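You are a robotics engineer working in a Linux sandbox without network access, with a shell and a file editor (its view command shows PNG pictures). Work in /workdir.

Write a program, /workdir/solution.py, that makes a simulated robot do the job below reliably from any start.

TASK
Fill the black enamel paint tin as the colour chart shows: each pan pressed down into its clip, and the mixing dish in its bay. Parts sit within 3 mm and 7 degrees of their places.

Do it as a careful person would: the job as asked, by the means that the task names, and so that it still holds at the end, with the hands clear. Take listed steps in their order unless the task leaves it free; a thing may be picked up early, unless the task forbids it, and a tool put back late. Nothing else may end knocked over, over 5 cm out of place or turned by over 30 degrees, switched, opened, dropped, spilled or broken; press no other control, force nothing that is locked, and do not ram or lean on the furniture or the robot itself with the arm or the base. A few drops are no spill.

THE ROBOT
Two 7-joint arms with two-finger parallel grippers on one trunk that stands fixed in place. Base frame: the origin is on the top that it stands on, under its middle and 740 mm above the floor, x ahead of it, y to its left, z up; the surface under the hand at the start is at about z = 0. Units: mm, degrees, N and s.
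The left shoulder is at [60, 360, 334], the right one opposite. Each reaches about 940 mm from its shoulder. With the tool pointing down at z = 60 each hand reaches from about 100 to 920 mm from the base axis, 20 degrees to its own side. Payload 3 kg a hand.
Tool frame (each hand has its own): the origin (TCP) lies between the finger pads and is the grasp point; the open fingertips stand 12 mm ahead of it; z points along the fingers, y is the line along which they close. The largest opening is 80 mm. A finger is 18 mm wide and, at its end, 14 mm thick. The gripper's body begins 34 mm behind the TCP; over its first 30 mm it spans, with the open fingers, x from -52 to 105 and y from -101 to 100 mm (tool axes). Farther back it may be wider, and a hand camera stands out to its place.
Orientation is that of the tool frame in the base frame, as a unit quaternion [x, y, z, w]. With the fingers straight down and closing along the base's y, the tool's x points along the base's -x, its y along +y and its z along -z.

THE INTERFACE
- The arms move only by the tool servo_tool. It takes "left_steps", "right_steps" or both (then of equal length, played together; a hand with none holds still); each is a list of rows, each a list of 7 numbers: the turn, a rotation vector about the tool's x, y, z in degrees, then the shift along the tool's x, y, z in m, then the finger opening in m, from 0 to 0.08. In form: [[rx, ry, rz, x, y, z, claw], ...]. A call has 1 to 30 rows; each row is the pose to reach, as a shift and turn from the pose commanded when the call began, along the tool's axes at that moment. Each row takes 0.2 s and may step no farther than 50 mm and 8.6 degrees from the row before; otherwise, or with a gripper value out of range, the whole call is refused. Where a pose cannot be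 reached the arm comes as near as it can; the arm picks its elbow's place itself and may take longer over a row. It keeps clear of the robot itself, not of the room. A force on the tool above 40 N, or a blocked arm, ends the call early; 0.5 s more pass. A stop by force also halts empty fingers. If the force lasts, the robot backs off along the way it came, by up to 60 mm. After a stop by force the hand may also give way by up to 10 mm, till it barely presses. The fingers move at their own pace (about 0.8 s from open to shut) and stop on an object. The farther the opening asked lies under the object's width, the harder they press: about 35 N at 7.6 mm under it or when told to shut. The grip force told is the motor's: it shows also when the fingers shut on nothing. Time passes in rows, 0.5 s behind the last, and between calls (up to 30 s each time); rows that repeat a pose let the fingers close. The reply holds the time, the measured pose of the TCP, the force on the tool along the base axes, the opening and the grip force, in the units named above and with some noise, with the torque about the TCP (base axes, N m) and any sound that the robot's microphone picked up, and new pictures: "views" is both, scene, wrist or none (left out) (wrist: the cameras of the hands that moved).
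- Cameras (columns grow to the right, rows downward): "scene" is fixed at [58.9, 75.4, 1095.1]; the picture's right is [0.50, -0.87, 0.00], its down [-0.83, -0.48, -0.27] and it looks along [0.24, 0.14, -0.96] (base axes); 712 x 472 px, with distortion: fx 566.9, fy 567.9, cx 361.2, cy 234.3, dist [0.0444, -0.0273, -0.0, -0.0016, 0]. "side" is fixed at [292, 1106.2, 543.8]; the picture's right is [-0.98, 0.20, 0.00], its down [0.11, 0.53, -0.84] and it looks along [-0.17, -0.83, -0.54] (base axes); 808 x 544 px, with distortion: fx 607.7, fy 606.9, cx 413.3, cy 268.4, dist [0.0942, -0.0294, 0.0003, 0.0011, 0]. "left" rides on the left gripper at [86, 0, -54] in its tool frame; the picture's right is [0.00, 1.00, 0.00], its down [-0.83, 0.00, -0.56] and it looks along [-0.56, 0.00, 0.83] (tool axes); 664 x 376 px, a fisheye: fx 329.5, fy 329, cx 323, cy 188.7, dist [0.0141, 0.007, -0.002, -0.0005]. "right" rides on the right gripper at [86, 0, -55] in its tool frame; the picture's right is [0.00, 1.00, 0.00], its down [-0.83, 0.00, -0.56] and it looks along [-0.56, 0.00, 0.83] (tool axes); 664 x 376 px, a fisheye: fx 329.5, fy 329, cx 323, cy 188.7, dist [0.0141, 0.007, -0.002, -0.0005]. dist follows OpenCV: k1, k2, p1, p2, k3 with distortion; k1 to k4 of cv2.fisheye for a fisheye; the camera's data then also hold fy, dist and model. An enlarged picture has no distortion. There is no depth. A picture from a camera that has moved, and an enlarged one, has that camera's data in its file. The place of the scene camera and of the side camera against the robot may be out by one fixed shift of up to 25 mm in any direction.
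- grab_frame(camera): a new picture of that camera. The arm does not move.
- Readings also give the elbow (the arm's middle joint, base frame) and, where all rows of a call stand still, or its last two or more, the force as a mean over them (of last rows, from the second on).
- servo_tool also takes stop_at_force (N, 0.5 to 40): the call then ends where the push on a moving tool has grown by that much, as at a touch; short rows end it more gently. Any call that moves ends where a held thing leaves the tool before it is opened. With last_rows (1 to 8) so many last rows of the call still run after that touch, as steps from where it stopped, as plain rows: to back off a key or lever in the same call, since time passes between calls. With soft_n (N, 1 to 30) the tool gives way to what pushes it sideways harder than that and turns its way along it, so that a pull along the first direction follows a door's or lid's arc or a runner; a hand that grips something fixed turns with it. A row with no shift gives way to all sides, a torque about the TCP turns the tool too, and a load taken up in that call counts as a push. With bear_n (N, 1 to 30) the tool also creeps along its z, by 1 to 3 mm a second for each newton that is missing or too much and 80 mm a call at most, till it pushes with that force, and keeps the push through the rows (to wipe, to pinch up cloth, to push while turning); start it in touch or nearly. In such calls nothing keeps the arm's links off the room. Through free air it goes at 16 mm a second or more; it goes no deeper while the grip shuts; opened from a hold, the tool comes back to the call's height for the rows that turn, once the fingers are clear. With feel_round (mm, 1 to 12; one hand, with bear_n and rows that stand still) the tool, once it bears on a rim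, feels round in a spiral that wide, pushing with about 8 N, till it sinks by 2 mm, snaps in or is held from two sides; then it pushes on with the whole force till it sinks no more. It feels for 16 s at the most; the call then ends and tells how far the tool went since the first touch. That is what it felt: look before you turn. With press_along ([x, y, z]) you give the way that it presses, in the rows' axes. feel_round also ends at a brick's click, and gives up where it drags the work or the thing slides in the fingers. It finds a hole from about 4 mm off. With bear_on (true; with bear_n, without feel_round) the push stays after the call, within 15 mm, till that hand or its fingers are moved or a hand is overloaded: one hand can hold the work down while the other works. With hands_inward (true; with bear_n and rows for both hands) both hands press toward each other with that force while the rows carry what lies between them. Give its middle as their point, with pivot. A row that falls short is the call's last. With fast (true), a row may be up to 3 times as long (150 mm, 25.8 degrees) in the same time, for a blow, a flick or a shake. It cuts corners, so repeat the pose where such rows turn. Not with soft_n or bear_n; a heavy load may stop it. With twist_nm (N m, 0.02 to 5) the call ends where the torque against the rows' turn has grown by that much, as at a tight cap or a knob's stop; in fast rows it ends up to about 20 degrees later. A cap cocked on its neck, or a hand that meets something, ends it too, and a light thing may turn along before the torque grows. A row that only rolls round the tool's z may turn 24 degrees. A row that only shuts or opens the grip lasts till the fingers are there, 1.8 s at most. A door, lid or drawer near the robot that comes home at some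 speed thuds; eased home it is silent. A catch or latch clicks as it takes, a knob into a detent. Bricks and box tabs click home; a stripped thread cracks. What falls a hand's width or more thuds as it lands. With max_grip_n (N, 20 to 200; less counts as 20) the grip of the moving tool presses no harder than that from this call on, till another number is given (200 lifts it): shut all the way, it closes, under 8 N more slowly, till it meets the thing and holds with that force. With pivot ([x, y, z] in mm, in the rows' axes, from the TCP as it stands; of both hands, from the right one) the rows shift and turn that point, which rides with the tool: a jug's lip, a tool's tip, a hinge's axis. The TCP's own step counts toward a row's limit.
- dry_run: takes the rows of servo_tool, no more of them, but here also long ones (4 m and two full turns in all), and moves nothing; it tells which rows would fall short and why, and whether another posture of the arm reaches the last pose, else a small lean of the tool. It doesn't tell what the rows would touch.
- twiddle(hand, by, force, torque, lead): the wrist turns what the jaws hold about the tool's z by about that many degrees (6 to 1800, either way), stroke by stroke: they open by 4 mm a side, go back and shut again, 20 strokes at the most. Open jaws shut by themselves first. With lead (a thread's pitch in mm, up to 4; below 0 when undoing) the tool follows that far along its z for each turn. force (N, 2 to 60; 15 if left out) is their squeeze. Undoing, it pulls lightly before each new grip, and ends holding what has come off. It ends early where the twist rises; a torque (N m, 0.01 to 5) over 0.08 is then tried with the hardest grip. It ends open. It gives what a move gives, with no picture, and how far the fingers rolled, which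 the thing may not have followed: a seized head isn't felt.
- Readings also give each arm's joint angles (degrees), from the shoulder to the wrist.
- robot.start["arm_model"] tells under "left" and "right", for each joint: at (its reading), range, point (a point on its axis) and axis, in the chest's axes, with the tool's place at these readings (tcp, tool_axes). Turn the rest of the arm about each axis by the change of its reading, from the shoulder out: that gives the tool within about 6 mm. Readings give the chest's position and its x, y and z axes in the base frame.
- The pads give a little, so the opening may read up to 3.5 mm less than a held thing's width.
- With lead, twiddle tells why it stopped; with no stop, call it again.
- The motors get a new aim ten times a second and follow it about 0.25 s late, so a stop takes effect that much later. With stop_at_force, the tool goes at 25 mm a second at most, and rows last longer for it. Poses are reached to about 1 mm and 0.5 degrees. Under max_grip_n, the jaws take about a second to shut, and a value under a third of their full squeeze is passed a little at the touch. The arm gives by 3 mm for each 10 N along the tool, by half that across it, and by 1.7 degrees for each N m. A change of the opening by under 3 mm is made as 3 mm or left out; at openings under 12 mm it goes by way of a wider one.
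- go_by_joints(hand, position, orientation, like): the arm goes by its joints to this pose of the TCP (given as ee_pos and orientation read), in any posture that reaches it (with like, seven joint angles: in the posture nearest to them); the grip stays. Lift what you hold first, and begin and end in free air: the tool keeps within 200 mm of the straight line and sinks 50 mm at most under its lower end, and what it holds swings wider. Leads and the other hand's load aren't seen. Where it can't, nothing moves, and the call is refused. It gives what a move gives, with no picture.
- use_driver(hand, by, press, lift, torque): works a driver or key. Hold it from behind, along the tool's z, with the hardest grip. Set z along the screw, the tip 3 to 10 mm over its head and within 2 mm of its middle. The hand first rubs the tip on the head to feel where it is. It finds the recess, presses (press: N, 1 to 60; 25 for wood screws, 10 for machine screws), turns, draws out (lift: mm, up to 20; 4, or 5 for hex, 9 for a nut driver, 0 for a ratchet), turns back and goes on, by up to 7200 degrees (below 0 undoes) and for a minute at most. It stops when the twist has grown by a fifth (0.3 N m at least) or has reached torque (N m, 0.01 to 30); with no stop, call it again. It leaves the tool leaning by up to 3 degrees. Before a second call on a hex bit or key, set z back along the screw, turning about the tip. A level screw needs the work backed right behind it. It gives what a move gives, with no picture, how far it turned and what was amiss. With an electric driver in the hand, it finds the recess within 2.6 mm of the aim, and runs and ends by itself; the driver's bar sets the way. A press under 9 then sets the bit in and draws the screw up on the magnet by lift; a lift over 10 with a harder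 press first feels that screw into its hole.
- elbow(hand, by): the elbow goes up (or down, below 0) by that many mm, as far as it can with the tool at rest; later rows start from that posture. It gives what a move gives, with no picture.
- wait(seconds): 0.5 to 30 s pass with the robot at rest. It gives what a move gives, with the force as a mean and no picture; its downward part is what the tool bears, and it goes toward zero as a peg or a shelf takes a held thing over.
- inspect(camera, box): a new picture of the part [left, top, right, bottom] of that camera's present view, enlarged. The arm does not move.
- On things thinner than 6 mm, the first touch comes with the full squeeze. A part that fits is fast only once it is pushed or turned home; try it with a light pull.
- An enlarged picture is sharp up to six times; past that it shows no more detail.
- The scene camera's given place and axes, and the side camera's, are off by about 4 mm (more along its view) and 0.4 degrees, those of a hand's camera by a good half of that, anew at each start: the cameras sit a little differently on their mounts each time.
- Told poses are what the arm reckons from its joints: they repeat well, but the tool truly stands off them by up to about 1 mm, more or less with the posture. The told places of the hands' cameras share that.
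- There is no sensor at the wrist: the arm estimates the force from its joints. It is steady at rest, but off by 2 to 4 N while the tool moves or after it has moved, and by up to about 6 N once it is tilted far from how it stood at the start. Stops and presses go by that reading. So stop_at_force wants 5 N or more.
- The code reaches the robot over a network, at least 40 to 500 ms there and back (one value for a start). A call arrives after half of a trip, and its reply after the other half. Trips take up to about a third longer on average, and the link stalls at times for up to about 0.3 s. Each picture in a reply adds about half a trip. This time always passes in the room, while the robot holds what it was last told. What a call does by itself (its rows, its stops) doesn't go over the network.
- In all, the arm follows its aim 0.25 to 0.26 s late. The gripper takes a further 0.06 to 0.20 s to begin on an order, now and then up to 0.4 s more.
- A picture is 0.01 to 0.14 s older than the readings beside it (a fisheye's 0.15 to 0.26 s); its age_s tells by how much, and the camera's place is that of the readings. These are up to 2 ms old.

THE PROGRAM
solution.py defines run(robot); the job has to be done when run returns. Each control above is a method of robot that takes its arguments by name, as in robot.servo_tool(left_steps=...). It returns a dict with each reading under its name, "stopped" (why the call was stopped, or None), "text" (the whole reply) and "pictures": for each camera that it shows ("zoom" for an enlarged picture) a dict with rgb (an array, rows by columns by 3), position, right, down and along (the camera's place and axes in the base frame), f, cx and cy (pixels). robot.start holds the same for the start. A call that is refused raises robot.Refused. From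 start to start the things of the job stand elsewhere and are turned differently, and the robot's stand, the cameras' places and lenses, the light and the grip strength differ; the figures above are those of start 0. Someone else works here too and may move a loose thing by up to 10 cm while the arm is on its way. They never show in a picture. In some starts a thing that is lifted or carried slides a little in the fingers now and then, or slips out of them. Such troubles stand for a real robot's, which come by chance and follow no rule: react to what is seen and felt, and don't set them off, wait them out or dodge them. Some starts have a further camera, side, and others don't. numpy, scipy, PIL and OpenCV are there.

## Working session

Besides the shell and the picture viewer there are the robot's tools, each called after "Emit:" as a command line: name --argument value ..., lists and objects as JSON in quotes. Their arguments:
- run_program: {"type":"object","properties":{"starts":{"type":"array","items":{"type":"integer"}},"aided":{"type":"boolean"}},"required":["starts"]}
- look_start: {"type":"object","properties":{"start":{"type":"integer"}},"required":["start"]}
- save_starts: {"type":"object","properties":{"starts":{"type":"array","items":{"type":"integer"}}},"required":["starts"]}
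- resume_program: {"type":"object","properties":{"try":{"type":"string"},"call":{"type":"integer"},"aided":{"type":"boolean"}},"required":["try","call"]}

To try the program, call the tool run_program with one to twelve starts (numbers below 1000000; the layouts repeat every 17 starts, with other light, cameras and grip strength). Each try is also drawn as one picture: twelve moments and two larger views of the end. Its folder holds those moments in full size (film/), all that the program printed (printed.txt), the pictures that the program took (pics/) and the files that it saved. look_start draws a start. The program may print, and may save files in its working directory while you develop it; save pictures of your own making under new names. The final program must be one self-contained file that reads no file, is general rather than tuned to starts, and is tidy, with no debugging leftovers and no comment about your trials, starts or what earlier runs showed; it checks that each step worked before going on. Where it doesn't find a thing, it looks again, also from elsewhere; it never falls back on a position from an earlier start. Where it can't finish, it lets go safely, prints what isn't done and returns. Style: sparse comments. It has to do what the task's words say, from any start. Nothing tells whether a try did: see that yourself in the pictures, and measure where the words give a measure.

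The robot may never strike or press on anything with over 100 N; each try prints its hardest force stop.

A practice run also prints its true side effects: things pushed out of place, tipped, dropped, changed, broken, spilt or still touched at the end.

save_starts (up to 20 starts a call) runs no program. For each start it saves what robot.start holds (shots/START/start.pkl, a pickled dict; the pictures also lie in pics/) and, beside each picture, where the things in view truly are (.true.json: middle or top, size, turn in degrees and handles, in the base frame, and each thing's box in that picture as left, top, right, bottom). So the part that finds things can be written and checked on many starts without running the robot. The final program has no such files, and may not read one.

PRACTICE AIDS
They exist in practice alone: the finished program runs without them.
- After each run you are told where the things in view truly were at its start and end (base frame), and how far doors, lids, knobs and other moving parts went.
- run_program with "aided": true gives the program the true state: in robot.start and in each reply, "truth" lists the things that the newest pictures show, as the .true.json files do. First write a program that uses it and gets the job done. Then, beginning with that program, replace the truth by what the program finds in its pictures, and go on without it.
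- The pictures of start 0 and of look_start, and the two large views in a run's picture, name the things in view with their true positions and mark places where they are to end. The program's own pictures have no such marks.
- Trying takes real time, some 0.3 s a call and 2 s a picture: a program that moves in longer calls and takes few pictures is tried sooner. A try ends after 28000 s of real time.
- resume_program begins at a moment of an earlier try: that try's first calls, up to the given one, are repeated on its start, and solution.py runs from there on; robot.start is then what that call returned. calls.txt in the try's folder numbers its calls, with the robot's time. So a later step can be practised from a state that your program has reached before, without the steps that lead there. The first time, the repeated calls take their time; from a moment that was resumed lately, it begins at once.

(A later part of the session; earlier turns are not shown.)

Emit:
run_program --starts '[1,2,3,4,5,8,10,11,12,13,14,15]'

```text
start 1: the program ran to its end; ended at 1010 s after 634 calls; force stops 0; side effects: none; picture: runs/016_start1/film.png
truly, at the start (base frame, mm): black enamel paint tin middle [310.0, 163.0, 11.0], turned -87.0 degrees; lemon watercolour pan middle [239.0, 487.0, 12.0], turned 144.0 degrees; orange watercolour pan middle [325.0, 447.0, 6.0], turned -82.0 degrees; scarlet watercolour pan middle [324.0, -33.0, 12.0], turned 146.0 degrees; rose watercolour pan middle [387.0, 419.0, 6.0], turned 94.0 degrees; violet watercolour pan middle [338.0, -261.0, 6.0], turned -116.0 degrees; cobalt watercolour pan middle [260.0, -268.0, 6.0], turned 32.0 degrees; sky watercolour pan middle [538.0, -36.0, 6.0], turned -130.0 degrees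; teal watercolour pan middle [359.0, 569.0, 6.0], turned -137.0 degrees; lime watercolour pan middle [177.0, 396.0, 12.0], turned -26.0 degrees; forest watercolour pan middle [232.0, -128.0, 12.0], turned 17.0 degrees; ochre watercolour pan middle [236.0, 435.0, 12.0], turned -61.0 degrees; sienna watercolour pan middle [335.0, 403.0, 6.0], turned 79.0 degrees; maroon watercolour pan middle [122.0, 54.0, 6.0], turned -56.0 degrees; grey watercolour pan middle [196.0, 240.0, 6.0], turned -109.0 degrees; black watercolour pan middle [158.0, -205.0, 6.0], turned -12.0 degrees
truly, at the end (base frame, mm): black enamel paint tin middle [311.0, 163.0, 11.0], turned -88.0 degrees; lemon watercolour pan middle [331.0, 272.0, 14.0], turned 92.0 degrees; orange watercolour pan middle [332.0, 249.0, 14.0], turned 92.0 degrees; scarlet watercolour pan middle [333.0, 227.0, 14.0], turned 92.0 degrees; rose watercolour pan middle [334.0, 204.0, 14.0], turned -88.0 degrees; violet watercolour pan middle [335.0, 182.0, 14.0], turned -88.0 degrees; cobalt watercolour pan middle [336.0, 160.0, 14.0], turned -88.0 degrees; sky watercolour pan middle [337.0, 138.0, 14.0], turned -88.0 degrees; teal watercolour pan middle [338.0, 115.0, 14.0], turned -88.0 degrees; lime watercolour pan middle [281.0, 271.0, 14.0], turned -88.0 degrees; forest watercolour pan middle [282.0, 248.0, 14.0], turned 92.0 degrees; ochre watercolour pan middle [283.0, 225.0, 14.0], turned -88.0 degrees; sienna watercolour pan middle [284.0, 203.0, 14.0], turned 92.0 degrees; maroon watercolour pan middle [285.0, 181.0, 14.0], turned -88.0 degrees; grey watercolour pan middle [286.0, 157.0, 14.0], turned -88.0 degrees; black watercolour pan middle [287.0, 135.0, 14.0], turned -88.0 degrees
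The tin is filled as the chart shows.

start 2: the program ran to its end; ended at 1067 s after 757 calls; force stops 0; side effects: none; picture: runs/016_start2/film.png
truly, at the start (base frame, mm): black enamel paint tin middle [273.0, 160.0, 11.0], turned -89.0 degrees; lemon watercolour pan middle [401.0, 548.0, 6.0], turned 1.0 degrees; orange watercolour pan middle [76.0, 468.0, 6.0], turned -76.0 degrees; scarlet watercolour pan middle [263.0, -131.0, 12.0], turned 26.0 degrees; rose watercolour pan middle [236.0, 499.0, 12.0], turned -103.0 degrees; violet watercolour pan middle [84.0, 104.0, 6.0], turned -73.0 degrees; cobalt watercolour pan middle [288.0, -55.0, 12.0], turned 151.0 degrees; sky watercolour pan middle [246.0, -23.0, 12.0], turned -95.0 degrees; teal watercolour pan middle [158.0, 102.0, 6.0], turned 9.0 degrees; lime watercolour pan middle [408.0, 342.0, 6.0], turned -137.0 degrees; forest watercolour pan middle [79.0, 36.0, 6.0], turned 87.0 degrees; ochre watercolour pan middle [113.0, 237.0, 6.0], turned -6.0 degrees; sienna watercolour pan middle [408.0, 400.0, 6.0], turned -10.0 degrees; maroon watercolour pan middle [180.0, -224.0, 6.0], turned -166.0 degrees; grey watercolour pan middle [305.0, 568.0, 6.0], turned -79.0 degrees; black watercolour pan middle [85.0, -49.0, 6.0], turned -37.0 degrees
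truly, at the end (base frame, mm): black enamel paint tin middle [274.0, 160.0, 11.0], turned -89.0 degrees; lemon watercolour pan middle [297.0, 268.0, 14.0], turned 91.0 degrees; orange watercolour pan middle [297.0, 247.0, 14.0], turned -89.0 degrees; scarlet watercolour pan middle [298.0, 224.0, 14.0], turned 91.0 degrees; rose watercolour pan middle [298.0, 201.0, 14.0], turned 91.0 degrees; violet watercolour pan middle [298.0, 179.0, 14.0], turned -89.0 degrees; cobalt watercolour pan middle [299.0, 156.0, 14.0], turned 91.0 degrees; sky watercolour pan middle [299.0, 133.0, 14.0], turned -89.0 degrees; teal watercolour pan middle [299.0, 111.0, 14.0], turned 91.0 degrees; lime watercolour pan middle [247.0, 268.0, 14.0], turned -89.0 degrees; forest watercolour pan middle [247.0, 246.0, 14.0], turned 91.0 degrees; ochre watercolour pan middle [248.0, 223.0, 14.0], turned 91.0 degrees; sienna watercolour pan middle [248.0, 200.0, 14.0], turned -89.0 degrees; maroon watercolour pan middle [248.0, 178.0, 14.0], turned 91.0 degrees; grey watercolour pan middle [249.0, 155.0, 14.0], turned -89.0 degrees; black watercolour pan middle [249.0, 132.0, 14.0], turned -89.0 degrees
The tin is filled as the chart shows.

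start 3: the program ran to its end; ended at 980 s after 579 calls; force stops 0; side effects: none; picture: runs/016_start3/film.png
truly, at the start (base frame, mm): black enamel paint tin middle [314.0, 67.0, 11.0], turned -168.0 degrees; lemon watercolour pan middle [449.0, 229.0, 6.0], turned -123.0 degrees; orange watercolour pan middle [441.0, 460.0, 6.0], turned -3.0 degrees; scarlet watercolour pan middle [315.0, -328.0, 6.0], turned -34.0 degrees; rose watercolour pan middle [513.0, 351.0, 6.0], turned -62.0 degrees; violet watercolour pan middle [440.0, -179.0, 6.0], turned 8.0 degrees; cobalt watercolour pan middle [404.0, -318.0, 6.0], turned -113.0 degrees; sky watercolour pan middle [296.0, -238.0, 12.0], turned -29.0 degrees; teal watercolour pan middle [251.0, 334.0, 12.0], turned 70.0 degrees; lime watercolour pan middle [164.0, 442.0, 6.0], turned -43.0 degrees; forest watercolour pan middle [293.0, -161.0, 12.0], turned -167.0 degrees; ochre watercolour pan middle [265.0, 489.0, 6.0], turned 80.0 degrees; sienna watercolour pan middle [351.0, 348.0, 12.0], turned -10.0 degrees; maroon watercolour pan middle [108.0, -103.0, 6.0], turned -152.0 degrees; grey watercolour pan middle [189.0, 387.0, 6.0], turned 140.0 degrees; black watercolour pan middle [169.0, -69.0, 6.0], turned 42.0 degrees
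truly, at the end (base frame, mm): black enamel paint tin middle [314.0, 67.0, 11.0], turned -168.0 degrees; lemon watercolour pan middle [425.0, 65.0, 14.0], turned 12.0 degrees; orange watercolour pan middle [404.0, 61.0, 14.0], turned 12.0 degrees; scarlet watercolour pan middle [382.0, 56.0, 14.0], turned 12.0 degrees; rose watercolour pan middle [360.0, 51.0, 14.0], turned -168.0 degrees; violet watercolour pan middle [338.0, 46.0, 14.0], turned -168.0 degrees; cobalt watercolour pan middle [316.0, 41.0, 14.0], turned -168.0 degrees; sky watercolour pan middle [294.0, 37.0, 14.0], turned 12.0 degrees; teal watercolour pan middle [272.0, 32.0, 14.0], turned 12.0 degrees; lime watercolour pan middle [415.0, 114.0, 14.0], turned -168.0 degrees; forest watercolour pan middle [394.0, 110.0, 14.0], turned 12.0 degrees; ochre watercolour pan middle [372.0, 105.0, 14.0], turned 12.0 degrees; sienna watercolour pan middle [349.0, 100.0, 14.0], turned 12.0 degrees; maroon watercolour pan middle [328.0, 95.0, 14.0], turned -168.0 degrees; grey watercolour pan middle [306.0, 90.0, 14.0], turned -168.0 degrees; black watercolour pan middle [284.0, 86.0, 14.0], turned -168.0 degrees
The tin is filled as the chart shows.

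start 4: the program ran to its end; ended at 938 s after 603 calls; force stops 0; side effects: none; picture: runs/016_start4/film.png
truly, at the start (base frame, mm): black enamel paint tin middle [363.0, 17.0, 11.0], turned 7.0 degrees; lemon watercolour pan middle [477.0, 325.0, 6.0], turned 1.0 degrees; orange watercolour pan middle [110.0, 222.0, 6.0], turned -52.0 degrees; scarlet watercolour pan middle [310.0, -278.0, 12.0], turned 83.0 degrees; rose watercolour pan middle [397.0, 467.0, 6.0], turned 24.0 degrees; violet watercolour pan middle [369.0, -392.0, 6.0], turned 174.0 degrees; cobalt watercolour pan middle [243.0, -180.0, 12.0], turned -93.0 degrees; sky watercolour pan middle [469.0, -130.0, 6.0], turned -107.0 degrees; teal watercolour pan middle [317.0, 238.0, 12.0], turned -179.0 degrees; lime watercolour pan middle [264.0, 344.0, 12.0], turned -45.0 degrees; forest watercolour pan middle [178.0, -153.0, 6.0], turned 6.0 degrees; ochre watercolour pan middle [423.0, 312.0, 6.0], turned -150.0 degrees; sienna watercolour pan middle [410.0, 387.0, 6.0], turned -40.0 degrees; maroon watercolour pan middle [319.0, -229.0, 12.0], turned 17.0 degrees; grey watercolour pan middle [250.0, 492.0, 6.0], turned 81.0 degrees; black watercolour pan middle [147.0, 145.0, 6.0], turned -111.0 degrees
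truly, at the end (base frame, mm): black enamel paint tin middle [363.0, 17.0, 11.0], turned 6.0 degrees; lemon watercolour pan middle [253.0, 30.0, 14.0], turned 6.0 degrees; orange watercolour pan middle [274.0, 33.0, 14.0], turned 6.0 degrees; scarlet watercolour pan middle [296.0, 35.0, 14.0], turned -174.0 degrees; rose watercolour pan middle [320.0, 38.0, 14.0], turned -174.0 degrees; violet watercolour pan middle [342.0, 40.0, 14.0], turned -174.0 degrees; cobalt watercolour pan middle [364.0, 43.0, 14.0], turned 6.0 degrees; sky watercolour pan middle [389.0, 46.0, 16.0], turned 6.0 degrees; teal watercolour pan middle [409.0, 48.0, 14.0], turned -174.0 degrees; lime watercolour pan middle [257.0, -20.0, 14.0], turned 6.0 degrees; forest watercolour pan middle [281.0, -17.0, 14.0], turned 6.0 degrees; ochre watercolour pan middle [302.0, -15.0, 14.0], turned -174.0 degrees; sienna watercolour pan middle [325.0, -12.0, 14.0], turned 6.0 degrees; maroon watercolour pan middle [347.0, -10.0, 14.0], turned 6.0 degrees; grey watercolour pan middle [370.0, -7.0, 14.0], turned 6.0 degrees; black watercolour pan middle [392.0, -5.0, 14.0], turned -174.0 degrees
The tin is filled as the chart shows.

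start 5: the program ran to its end; ended at 940 s after 705 calls; force stops 2, the hardest at 40 N; side effects: none; picture: runs/016_start5/film.png
truly, at the start (base frame, mm): black enamel paint tin middle [307.0, 157.0, 11.0], turned -85.0 degrees; lemon watercolour pan middle [460.0, 550.0, 6.0], turned 39.0 degrees; orange watercolour pan middle [169.0, 29.0, 6.0], turned 165.0 degrees; scarlet watercolour pan middle [25.0, -151.0, 6.0], turned -169.0 degrees; rose watercolour pan middle [404.0, 591.0, 6.0], turned 164.0 degrees; violet watercolour pan middle [297.0, -129.0, 12.0], turned 177.0 degrees; cobalt watercolour pan middle [288.0, -29.0, 12.0], turned 144.0 degrees; sky watercolour pan middle [221.0, -271.0, 6.0], turned -91.0 degrees; teal watercolour pan middle [180.0, 543.0, 6.0], turned -143.0 degrees; lime watercolour pan middle [435.0, 368.0, 6.0], turned 114.0 degrees; forest watercolour pan middle [467.0, -22.0, 6.0], turned 158.0 degrees; ochre watercolour pan middle [447.0, 425.0, 6.0], turned 40.0 degrees; sienna watercolour pan middle [329.0, 353.0, 12.0], turned 160.0 degrees; maroon watercolour pan middle [475.0, -232.0, 6.0], turned -44.0 degrees; grey watercolour pan middle [185.0, 314.0, 6.0], turned 167.0 degrees; black watercolour pan middle [177.0, -226.0, 6.0], turned -78.0 degrees
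truly, at the end (base frame, mm): black enamel paint tin middle [307.0, 158.0, 11.0], turned -85.0 degrees; lemon watercolour pan middle [322.0, 269.0, 14.0], turned -85.0 degrees; orange watercolour pan middle [324.0, 246.0, 14.0], turned -85.0 degrees; scarlet watercolour pan middle [326.0, 223.0, 14.0], turned 95.0 degrees; rose watercolour pan middle [328.0, 201.0, 14.0], turned -85.0 degrees; violet watercolour pan middle [330.0, 179.0, 14.0], turned 95.0 degrees; cobalt watercolour pan middle [332.0, 156.0, 14.0], turned 95.0 degrees; sky watercolour pan middle [334.0, 134.0, 14.0], turned 95.0 degrees; teal watercolour pan middle [336.0, 111.0, 14.0], turned 95.0 degrees; lime watercolour pan middle [272.0, 264.0, 14.0], turned 95.0 degrees; forest watercolour pan middle [274.0, 241.0, 14.0], turned -85.0 degrees; ochre watercolour pan middle [276.0, 218.0, 14.0], turned -85.0 degrees; sienna watercolour pan middle [278.0, 197.0, 14.0], turned 95.0 degrees; maroon watercolour pan middle [280.0, 174.0, 14.0], turned 95.0 degrees; grey watercolour pan middle [282.0, 152.0, 14.0], turned 95.0 degrees; black watercolour pan middle [284.0, 129.0, 14.0], turned 95.0 degrees
The tin is filled as the chart shows.

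start 8: the program ran to its end; ended at 895 s after 593 calls; force stops 0; side effects: none; picture: runs/016_start8/film.png
truly, at the start (base frame, mm): black enamel paint tin middle [270.0, 160.0, 11.0], turned -90.0 degrees; lemon watercolour pan middle [307.0, 476.0, 12.0], turned 116.0 degrees; orange watercolour pan middle [406.0, 407.0, 6.0], turned -41.0 degrees; scarlet watercolour pan middle [273.0, -153.0, 12.0], turned 125.0 degrees; rose watercolour pan middle [180.0, 508.0, 6.0], turned -121.0 degrees; violet watercolour pan middle [428.0, -256.0, 6.0], turned -67.0 degrees; cobalt watercolour pan middle [168.0, -232.0, 6.0], turned 180.0 degrees; sky watercolour pan middle [116.0, 0.0, 6.0], turned 132.0 degrees; teal watercolour pan middle [378.0, 461.0, 6.0], turned -166.0 degrees; lime watercolour pan middle [380.0, 552.0, 6.0], turned 11.0 degrees; forest watercolour pan middle [375.0, -108.0, 12.0], turned -167.0 degrees; ochre watercolour pan middle [74.0, 212.0, 6.0], turned -126.0 degrees; sienna watercolour pan middle [254.0, 576.0, 6.0], turned 26.0 degrees; maroon watercolour pan middle [136.0, 88.0, 6.0], turned 179.0 degrees; grey watercolour pan middle [405.0, 332.0, 6.0], turned -144.0 degrees; black watercolour pan middle [306.0, -94.0, 12.0], turned -41.0 degrees
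truly, at the end (base frame, mm): black enamel paint tin middle [270.0, 160.0, 11.0], turned -90.0 degrees; lemon watercolour pan middle [296.0, 269.0, 14.0], turned 90.0 degrees; orange watercolour pan middle [296.0, 246.0, 14.0], turned 90.0 degrees; scarlet watercolour pan middle [296.0, 224.0, 14.0], turned 90.0 degrees; rose watercolour pan middle [296.0, 201.0, 14.0], turned 90.0 degrees; violet watercolour pan middle [296.0, 179.0, 14.0], turned -90.0 degrees; cobalt watercolour pan middle [296.0, 156.0, 14.0], turned 90.0 degrees; sky watercolour pan middle [295.0, 134.0, 14.0], turned 90.0 degrees; teal watercolour pan middle [295.0, 112.0, 14.0], turned 90.0 degrees; lime watercolour pan middle [245.0, 269.0, 14.0], turned -90.0 degrees; forest watercolour pan middle [245.0, 247.0, 14.0], turned -90.0 degrees; ochre watercolour pan middle [245.0, 225.0, 14.0], turned -90.0 degrees; sienna watercolour pan middle [245.0, 202.0, 14.0], turned 90.0 degrees; maroon watercolour pan middle [245.0, 179.0, 14.0], turned -90.0 degrees; grey watercolour pan middle [245.0, 156.0, 14.0], turned -90.0 degrees; black watercolour pan middle [245.0, 134.0, 14.0], turned -90.0 degrees
The tin is filled as the chart shows.

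start 10: the program ran to its end; ended at 909 s after 644 calls; force stops 0; side effects: none; picture: runs/016_start10/film.png
truly, at the start (base frame, mm): black enamel paint tin middle [296.0, 261.0, 11.0], turned -94.0 degrees; lemon watercolour pan middle [447.0, 469.0, 6.0], turned 104.0 degrees; orange watercolour pan middle [437.0, 591.0, 6.0], turned 45.0 degrees; scarlet watercolour pan middle [497.0, 94.0, 6.0], turned -66.0 degrees; rose watercolour pan middle [186.0, 605.0, 6.0], turned 114.0 degrees; violet watercolour pan middle [305.0, -187.0, 6.0], turned 157.0 degrees; cobalt watercolour pan middle [196.0, -145.0, 6.0], turned -36.0 degrees; sky watercolour pan middle [184.0, 205.0, 6.0], turned -21.0 degrees; teal watercolour pan middle [313.0, 550.0, 12.0], turned -118.0 degrees; lime watercolour pan middle [248.0, 570.0, 12.0], turned 8.0 degrees; forest watercolour pan middle [90.0, -41.0, 6.0], turned 35.0 degrees; ochre watercolour pan middle [294.0, 475.0, 12.0], turned 83.0 degrees; sienna watercolour pan middle [360.0, 571.0, 6.0], turned -1.0 degrees; maroon watercolour pan middle [462.0, -70.0, 6.0], turned 158.0 degrees; grey watercolour pan middle [284.0, 675.0, 6.0], turned 83.0 degrees; black watercolour pan middle [257.0, -127.0, 6.0], turned -159.0 degrees
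truly, at the end (base frame, mm): black enamel paint tin middle [296.0, 259.0, 11.0], turned -94.0 degrees; lemon watercolour pan middle [328.0, 365.0, 14.0], turned 86.0 degrees; orange watercolour pan middle [327.0, 343.0, 14.0], turned 86.0 degrees; scarlet watercolour pan middle [326.0, 321.0, 14.0], turned -94.0 degrees; rose watercolour pan middle [324.0, 298.0, 14.0], turned 86.0 degrees; violet watercolour pan middle [323.0, 276.0, 14.0], turned -94.0 degrees; cobalt watercolour pan middle [321.0, 254.0, 14.0], turned 86.0 degrees; sky watercolour pan middle [320.0, 231.0, 14.0], turned 86.0 degrees; teal watercolour pan middle [318.0, 209.0, 14.0], turned 86.0 degrees; lime watercolour pan middle [278.0, 369.0, 14.0], turned 86.0 degrees; forest watercolour pan middle [277.0, 347.0, 14.0], turned 86.0 degrees; ochre watercolour pan middle [275.0, 324.0, 14.0], turned 86.0 degrees; sienna watercolour pan middle [274.0, 301.0, 14.0], turned 86.0 degrees; maroon watercolour pan middle [273.0, 279.0, 14.0], turned -94.0 degrees; grey watercolour pan middle [271.0, 256.0, 14.0], turned 86.0 degrees; black watercolour pan middle [270.0, 235.0, 14.0], turned -94.0 degrees
The tin is filled as the chart shows.

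start 11: the program ran to its end; ended at 823 s after 621 calls; force stops 0; side effects: none; picture: runs/016_start11/film.png
truly, at the start (base frame, mm): black enamel paint tin middle [295.0, 62.0, 11.0], turned -92.0 degrees; lemon watercolour pan middle [139.0, 433.0, 6.0], turned -9.0 degrees; orange watercolour pan middle [466.0, 318.0, 6.0], turned -41.0 degrees; scarlet watercolour pan middle [344.0, -287.0, 12.0], turned -18.0 degrees; rose watercolour pan middle [387.0, 304.0, 6.0], turned 131.0 degrees; violet watercolour pan middle [442.0, -172.0, 6.0], turned 31.0 degrees; cobalt watercolour pan middle [249.0, -221.0, 12.0], turned 28.0 degrees; sky watercolour pan middle [300.0, -367.0, 6.0], turned 139.0 degrees; teal watercolour pan middle [247.0, 323.0, 12.0], turned -13.0 degrees; lime watercolour pan middle [269.0, 477.0, 6.0], turned 129.0 degrees; forest watercolour pan middle [181.0, 110.0, 6.0], turned 122.0 degrees; ochre watercolour pan middle [279.0, 248.0, 12.0], turned -94.0 degrees; sienna watercolour pan middle [78.0, 141.0, 6.0], turned 118.0 degrees; maroon watercolour pan middle [453.0, -107.0, 6.0], turned 78.0 degrees; grey watercolour pan middle [391.0, 249.0, 6.0], turned 150.0 degrees; black watercolour pan middle [225.0, -406.0, 6.0], turned -5.0 degrees
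truly, at the end (base frame, mm): black enamel paint tin middle [295.0, 62.0, 11.0], turned -92.0 degrees; lemon watercolour pan middle [139.0, 433.0, 6.0], turned -9.0 degrees; orange watercolour pan middle [323.0, 147.0, 14.0], turned -92.0 degrees; scarlet watercolour pan middle [322.0, 125.0, 14.0], turned -92.0 degrees; rose watercolour pan middle [321.0, 102.0, 14.0], turned 88.0 degrees; violet watercolour pan middle [321.0, 80.0, 14.0], turned 88.0 degrees; cobalt watercolour pan middle [320.0, 57.0, 14.0], turned 88.0 degrees; sky watercolour pan middle [319.0, 35.0, 14.0], turned 88.0 degrees; teal watercolour pan middle [318.0, 12.0, 14.0], turned -92.0 degrees; lime watercolour pan middle [274.0, 171.0, 14.0], turned 88.0 degrees; forest watercolour pan middle [273.0, 149.0, 14.0], turned 88.0 degrees; ochre watercolour pan middle [272.0, 127.0, 14.0], turned -92.0 degrees; sienna watercolour pan middle [271.0, 103.0, 14.0], turned 88.0 degrees; maroon watercolour pan middle [271.0, 82.0, 14.0], turned 88.0 degrees; grey watercolour pan middle [270.0, 59.0, 14.0], turned 88.0 degrees; black watercolour pan middle [225.0, -406.0, 6.0], turned -5.0 degrees
Not in the tin: lemon, black

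start 12: the program ran to its end; ended at 4358 s after 1646 calls; force stops 0; side effects: none; picture: runs/016_start12/film.png
truly, at the start (base frame, mm): black enamel paint tin middle [279.0, 264.0, 11.0], turned -84.0 degrees; lemon watercolour pan middle [171.0, 357.0, 6.0], turned -160.0 degrees; orange watercolour pan middle [225.0, 457.0, 12.0], turned -15.0 degrees; scarlet watercolour pan middle [76.0, -63.0, 6.0], turned 154.0 degrees; rose watercolour pan middle [79.0, 637.0, 6.0], turned 52.0 degrees; violet watercolour pan middle [482.0, 69.0, 6.0], turned 24.0 degrees; cobalt watercolour pan middle [346.0, -174.0, 6.0], turned -91.0 degrees; sky watercolour pan middle [197.0, -164.0, 6.0], turned -10.0 degrees; teal watercolour pan middle [390.0, 556.0, 6.0], turned -2.0 degrees; lime watercolour pan middle [238.0, 556.0, 12.0], turned -35.0 degrees; forest watercolour pan middle [36.0, 231.0, 6.0], turned 82.0 degrees; ochre watercolour pan middle [321.0, 464.0, 12.0], turned -13.0 degrees; sienna watercolour pan middle [294.0, 691.0, 6.0], turned 100.0 degrees; maroon watercolour pan middle [526.0, 87.0, 6.0], turned 178.0 degrees; grey watercolour pan middle [374.0, 628.0, 6.0], turned 171.0 degrees; black watercolour pan middle [275.0, -199.0, 6.0], turned -78.0 degrees
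truly, at the end (base frame, mm): black enamel paint tin middle [278.0, 263.0, 11.0], turned -83.0 degrees; lemon watercolour pan middle [171.0, 357.0, 6.0], turned -160.0 degrees; orange watercolour pan middle [294.0, 351.0, 14.0], turned -83.0 degrees; scarlet watercolour pan middle [296.0, 328.0, 14.0], turned 97.0 degrees; rose watercolour pan middle [299.0, 306.0, 14.0], turned -83.0 degrees; violet watercolour pan middle [301.0, 284.0, 14.0], turned 97.0 degrees; cobalt watercolour pan middle [304.0, 262.0, 14.0], turned 97.0 degrees; sky watercolour pan middle [306.0, 239.0, 14.0], turned 97.0 degrees; teal watercolour pan middle [309.0, 217.0, 14.0], turned -83.0 degrees; lime watercolour pan middle [303.0, 588.0, 12.0], turned -31.0 degrees; forest watercolour pan middle [36.0, 231.0, 6.0], turned 82.0 degrees; ochre watercolour pan middle [246.0, 324.0, 14.0], turned -83.0 degrees; sienna watercolour pan middle [249.0, 301.0, 14.0], turned -84.0 degrees; maroon watercolour pan middle [526.0, 87.0, 6.0], turned 178.0 degrees; grey watercolour pan middle [254.0, 256.0, 14.0], turned 97.0 degrees; black watercolour pan middle [256.0, 234.0, 15.0], turned 97.0 degrees
Not in the tin: lemon, lime, forest, maroon, dish

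start 13: the program ran to its end; ended at 794 s after 531 calls; force stops 2, the hardest at 65 N; side effects: none; picture: runs/016_start13/film.png
truly, at the start (base frame, mm): black enamel paint tin middle [280.0, 147.0, 11.0], turned -90.0 degrees; lemon watercolour pan middle [372.0, 324.0, 6.0], turned -160.0 degrees; orange watercolour pan middle [384.0, 468.0, 6.0], turned 99.0 degrees; scarlet watercolour pan middle [91.0, -122.0, 6.0], turned -175.0 degrees; rose watercolour pan middle [244.0, 410.0, 12.0], turned -31.0 degrees; violet watercolour pan middle [389.0, -266.0, 6.0], turned 125.0 degrees; cobalt watercolour pan middle [303.0, -108.0, 12.0], turned 72.0 degrees; sky watercolour pan middle [179.0, -264.0, 6.0], turned 170.0 degrees; teal watercolour pan middle [260.0, 573.0, 6.0], turned -101.0 degrees; lime watercolour pan middle [435.0, 373.0, 6.0], turned 171.0 degrees; forest watercolour pan middle [256.0, -25.0, 12.0], turned -8.0 degrees; ochre watercolour pan middle [331.0, 549.0, 6.0], turned 9.0 degrees; sienna watercolour pan middle [107.0, 214.0, 6.0], turned 99.0 degrees; maroon watercolour pan middle [247.0, -133.0, 12.0], turned 0.0 degrees; grey watercolour pan middle [255.0, 351.0, 12.0], turned -64.0 degrees; black watercolour pan middle [73.0, -178.0, 6.0], turned -148.0 degrees
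truly, at the end (base frame, mm): black enamel paint tin middle [281.0, 147.0, 11.0], turned -90.0 degrees; lemon watercolour pan middle [305.0, 256.0, 14.0], turned -90.0 degrees; orange watercolour pan middle [305.0, 233.0, 14.0], turned -90.0 degrees; scarlet watercolour pan middle [305.0, 210.0, 14.0], turned 90.0 degrees; rose watercolour pan middle [305.0, 188.0, 14.0], turned -90.0 degrees; violet watercolour pan middle [306.0, 166.0, 14.0], turned -90.0 degrees; cobalt watercolour pan middle [306.0, 143.0, 14.0], turned 90.0 degrees; sky watercolour pan middle [306.0, 120.0, 14.0], turned 90.0 degrees; teal watercolour pan middle [306.0, 98.0, 14.0], turned 90.0 degrees; lime watercolour pan middle [255.0, 255.0, 14.0], turned -90.0 degrees; forest watercolour pan middle [255.0, 233.0, 14.0], turned 90.0 degrees; ochre watercolour pan middle [255.0, 210.0, 14.0], turned 90.0 degrees; sienna watercolour pan middle [255.0, 188.0, 14.0], turned 90.0 degrees; maroon watercolour pan middle [255.0, 166.0, 14.0], turned -90.0 degrees; grey watercolour pan middle [256.0, 143.0, 14.0], turned -90.0 degrees; black watercolour pan middle [256.0, 120.0, 14.0], turned 90.0 degrees
The tin is filled as the chart shows.

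start 14: the program ran to its end; ended at 863 s after 565 calls; force stops 0; side effects: none; picture: runs/016_start14/film.png
truly, at the start (base frame, mm): black enamel paint tin middle [292.0, 357.0, 11.0], turned -78.0 degrees; lemon watercolour pan middle [164.0, 286.0, 6.0], turned 176.0 degrees; orange watercolour pan middle [393.0, 590.0, 6.0], turned -109.0 degrees; scarlet watercolour pan middle [444.0, 129.0, 6.0], turned 1.0 degrees; rose watercolour pan middle [394.0, 541.0, 6.0], turned -81.0 degrees; violet watercolour pan middle [574.0, 79.0, 6.0], turned -54.0 degrees; cobalt watercolour pan middle [277.0, -37.0, 6.0], turned -8.0 degrees; sky watercolour pan middle [326.0, 31.0, 12.0], turned -112.0 degrees; teal watercolour pan middle [353.0, 763.0, 6.0], turned 18.0 degrees; lime watercolour pan middle [130.0, 544.0, 6.0], turned -82.0 degrees; forest watercolour pan middle [336.0, 177.0, 12.0], turned 75.0 degrees; ochre watercolour pan middle [431.0, 648.0, 6.0], turned 140.0 degrees; sienna watercolour pan middle [322.0, 632.0, 12.0], turned -164.0 degrees; maroon watercolour pan middle [246.0, 163.0, 12.0], turned -101.0 degrees; grey watercolour pan middle [22.0, 696.0, 6.0], turned -84.0 degrees; black watercolour pan middle [401.0, -50.0, 6.0], turned -123.0 degrees
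truly, at the end (base frame, mm): black enamel paint tin middle [292.0, 357.0, 11.0], turned -78.0 degrees; lemon watercolour pan middle [294.0, 469.0, 14.0], turned -78.0 degrees; orange watercolour pan middle [298.0, 447.0, 14.0], turned 102.0 degrees; scarlet watercolour pan middle [303.0, 424.0, 14.0], turned -78.0 degrees; rose watercolour pan middle [308.0, 402.0, 14.0], turned -78.0 degrees; violet watercolour pan middle [313.0, 381.0, 14.0], turned -78.0 degrees; cobalt watercolour pan middle [318.0, 358.0, 14.0], turned 102.0 degrees; sky watercolour pan middle [322.0, 337.0, 14.0], turned -78.0 degrees; teal watercolour pan middle [327.0, 315.0, 14.0], turned 102.0 degrees; lime watercolour pan middle [244.0, 459.0, 14.0], turned -78.0 degrees; forest watercolour pan middle [249.0, 437.0, 14.0], turned -78.0 degrees; ochre watercolour pan middle [254.0, 415.0, 14.0], turned 102.0 degrees; sienna watercolour pan middle [259.0, 393.0, 14.0], turned 102.0 degrees; maroon watercolour pan middle [264.0, 370.0, 14.0], turned 102.0 degrees; grey watercolour pan middle [269.0, 349.0, 14.0], turned 102.0 degrees; black watercolour pan middle [273.0, 327.0, 14.0], turned -78.0 degrees
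The tin is filled as the chart shows.

start 15: the program ran to its end; ended at 786 s after 531 calls; force stops 1, the hardest at 40 N; side effects: none; picture: runs/016_start15/film.png
truly, at the start (base frame, mm): black enamel paint tin middle [359.0, 200.0, 11.0], turned 164.0 degrees; lemon watercolour pan middle [122.0, 250.0, 6.0], turned -140.0 degrees; orange watercolour pan middle [150.0, 202.0, 6.0], turned -109.0 degrees; scarlet watercolour pan middle [261.0, -283.0, 6.0], turned 116.0 degrees; rose watercolour pan middle [287.0, 571.0, 6.0], turned 35.0 degrees; violet watercolour pan middle [383.0, -216.0, 6.0], turned 82.0 degrees; cobalt watercolour pan middle [484.0, -45.0, 6.0], turned 164.0 degrees; sky watercolour pan middle [361.0, -266.0, 6.0], turned 20.0 degrees; teal watercolour pan middle [142.0, 108.0, 6.0], turned -39.0 degrees; lime watercolour pan middle [467.0, 388.0, 6.0], turned 144.0 degrees; forest watercolour pan middle [148.0, -26.0, 6.0], turned -144.0 degrees; ochre watercolour pan middle [145.0, 541.0, 6.0], turned -90.0 degrees; sienna watercolour pan middle [81.0, 576.0, 6.0], turned -152.0 degrees; maroon watercolour pan middle [237.0, 8.0, 6.0], turned -93.0 degrees; grey watercolour pan middle [449.0, 488.0, 6.0], turned -103.0 degrees; black watercolour pan middle [83.0, -153.0, 6.0], turned -145.0 degrees
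truly, at the end (base frame, mm): black enamel paint tin middle [360.0, 201.0, 11.0], turned 164.0 degrees; lemon watercolour pan middle [457.0, 146.0, 14.0], turned 164.0 degrees; orange watercolour pan middle [435.0, 152.0, 14.0], turned 164.0 degrees; scarlet watercolour pan middle [414.0, 159.0, 14.0], turned 164.0 degrees; rose watercolour pan middle [392.0, 165.0, 14.0], turned -16.0 degrees; violet watercolour pan middle [371.0, 171.0, 14.0], turned -16.0 degrees; cobalt watercolour pan middle [349.0, 177.0, 14.0], turned 164.0 degrees; sky watercolour pan middle [327.0, 184.0, 14.0], turned -16.0 degrees; teal watercolour pan middle [306.0, 190.0, 14.0], turned -16.0 degrees; lime watercolour pan middle [471.0, 194.0, 14.0], turned 164.0 degrees; forest watercolour pan middle [449.0, 200.0, 14.0], turned -16.0 degrees; ochre watercolour pan middle [427.0, 207.0, 14.0], turned 164.0 degrees; sienna watercolour pan middle [406.0, 213.0, 14.0], turned 164.0 degrees; maroon watercolour pan middle [385.0, 219.0, 14.0], turned 164.0 degrees; grey watercolour pan middle [363.0, 226.0, 14.0], turned 164.0 degrees; black watercolour pan middle [341.0, 232.0, 14.0], turned 164.0 degrees
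The tin is filled as the chart shows.
```

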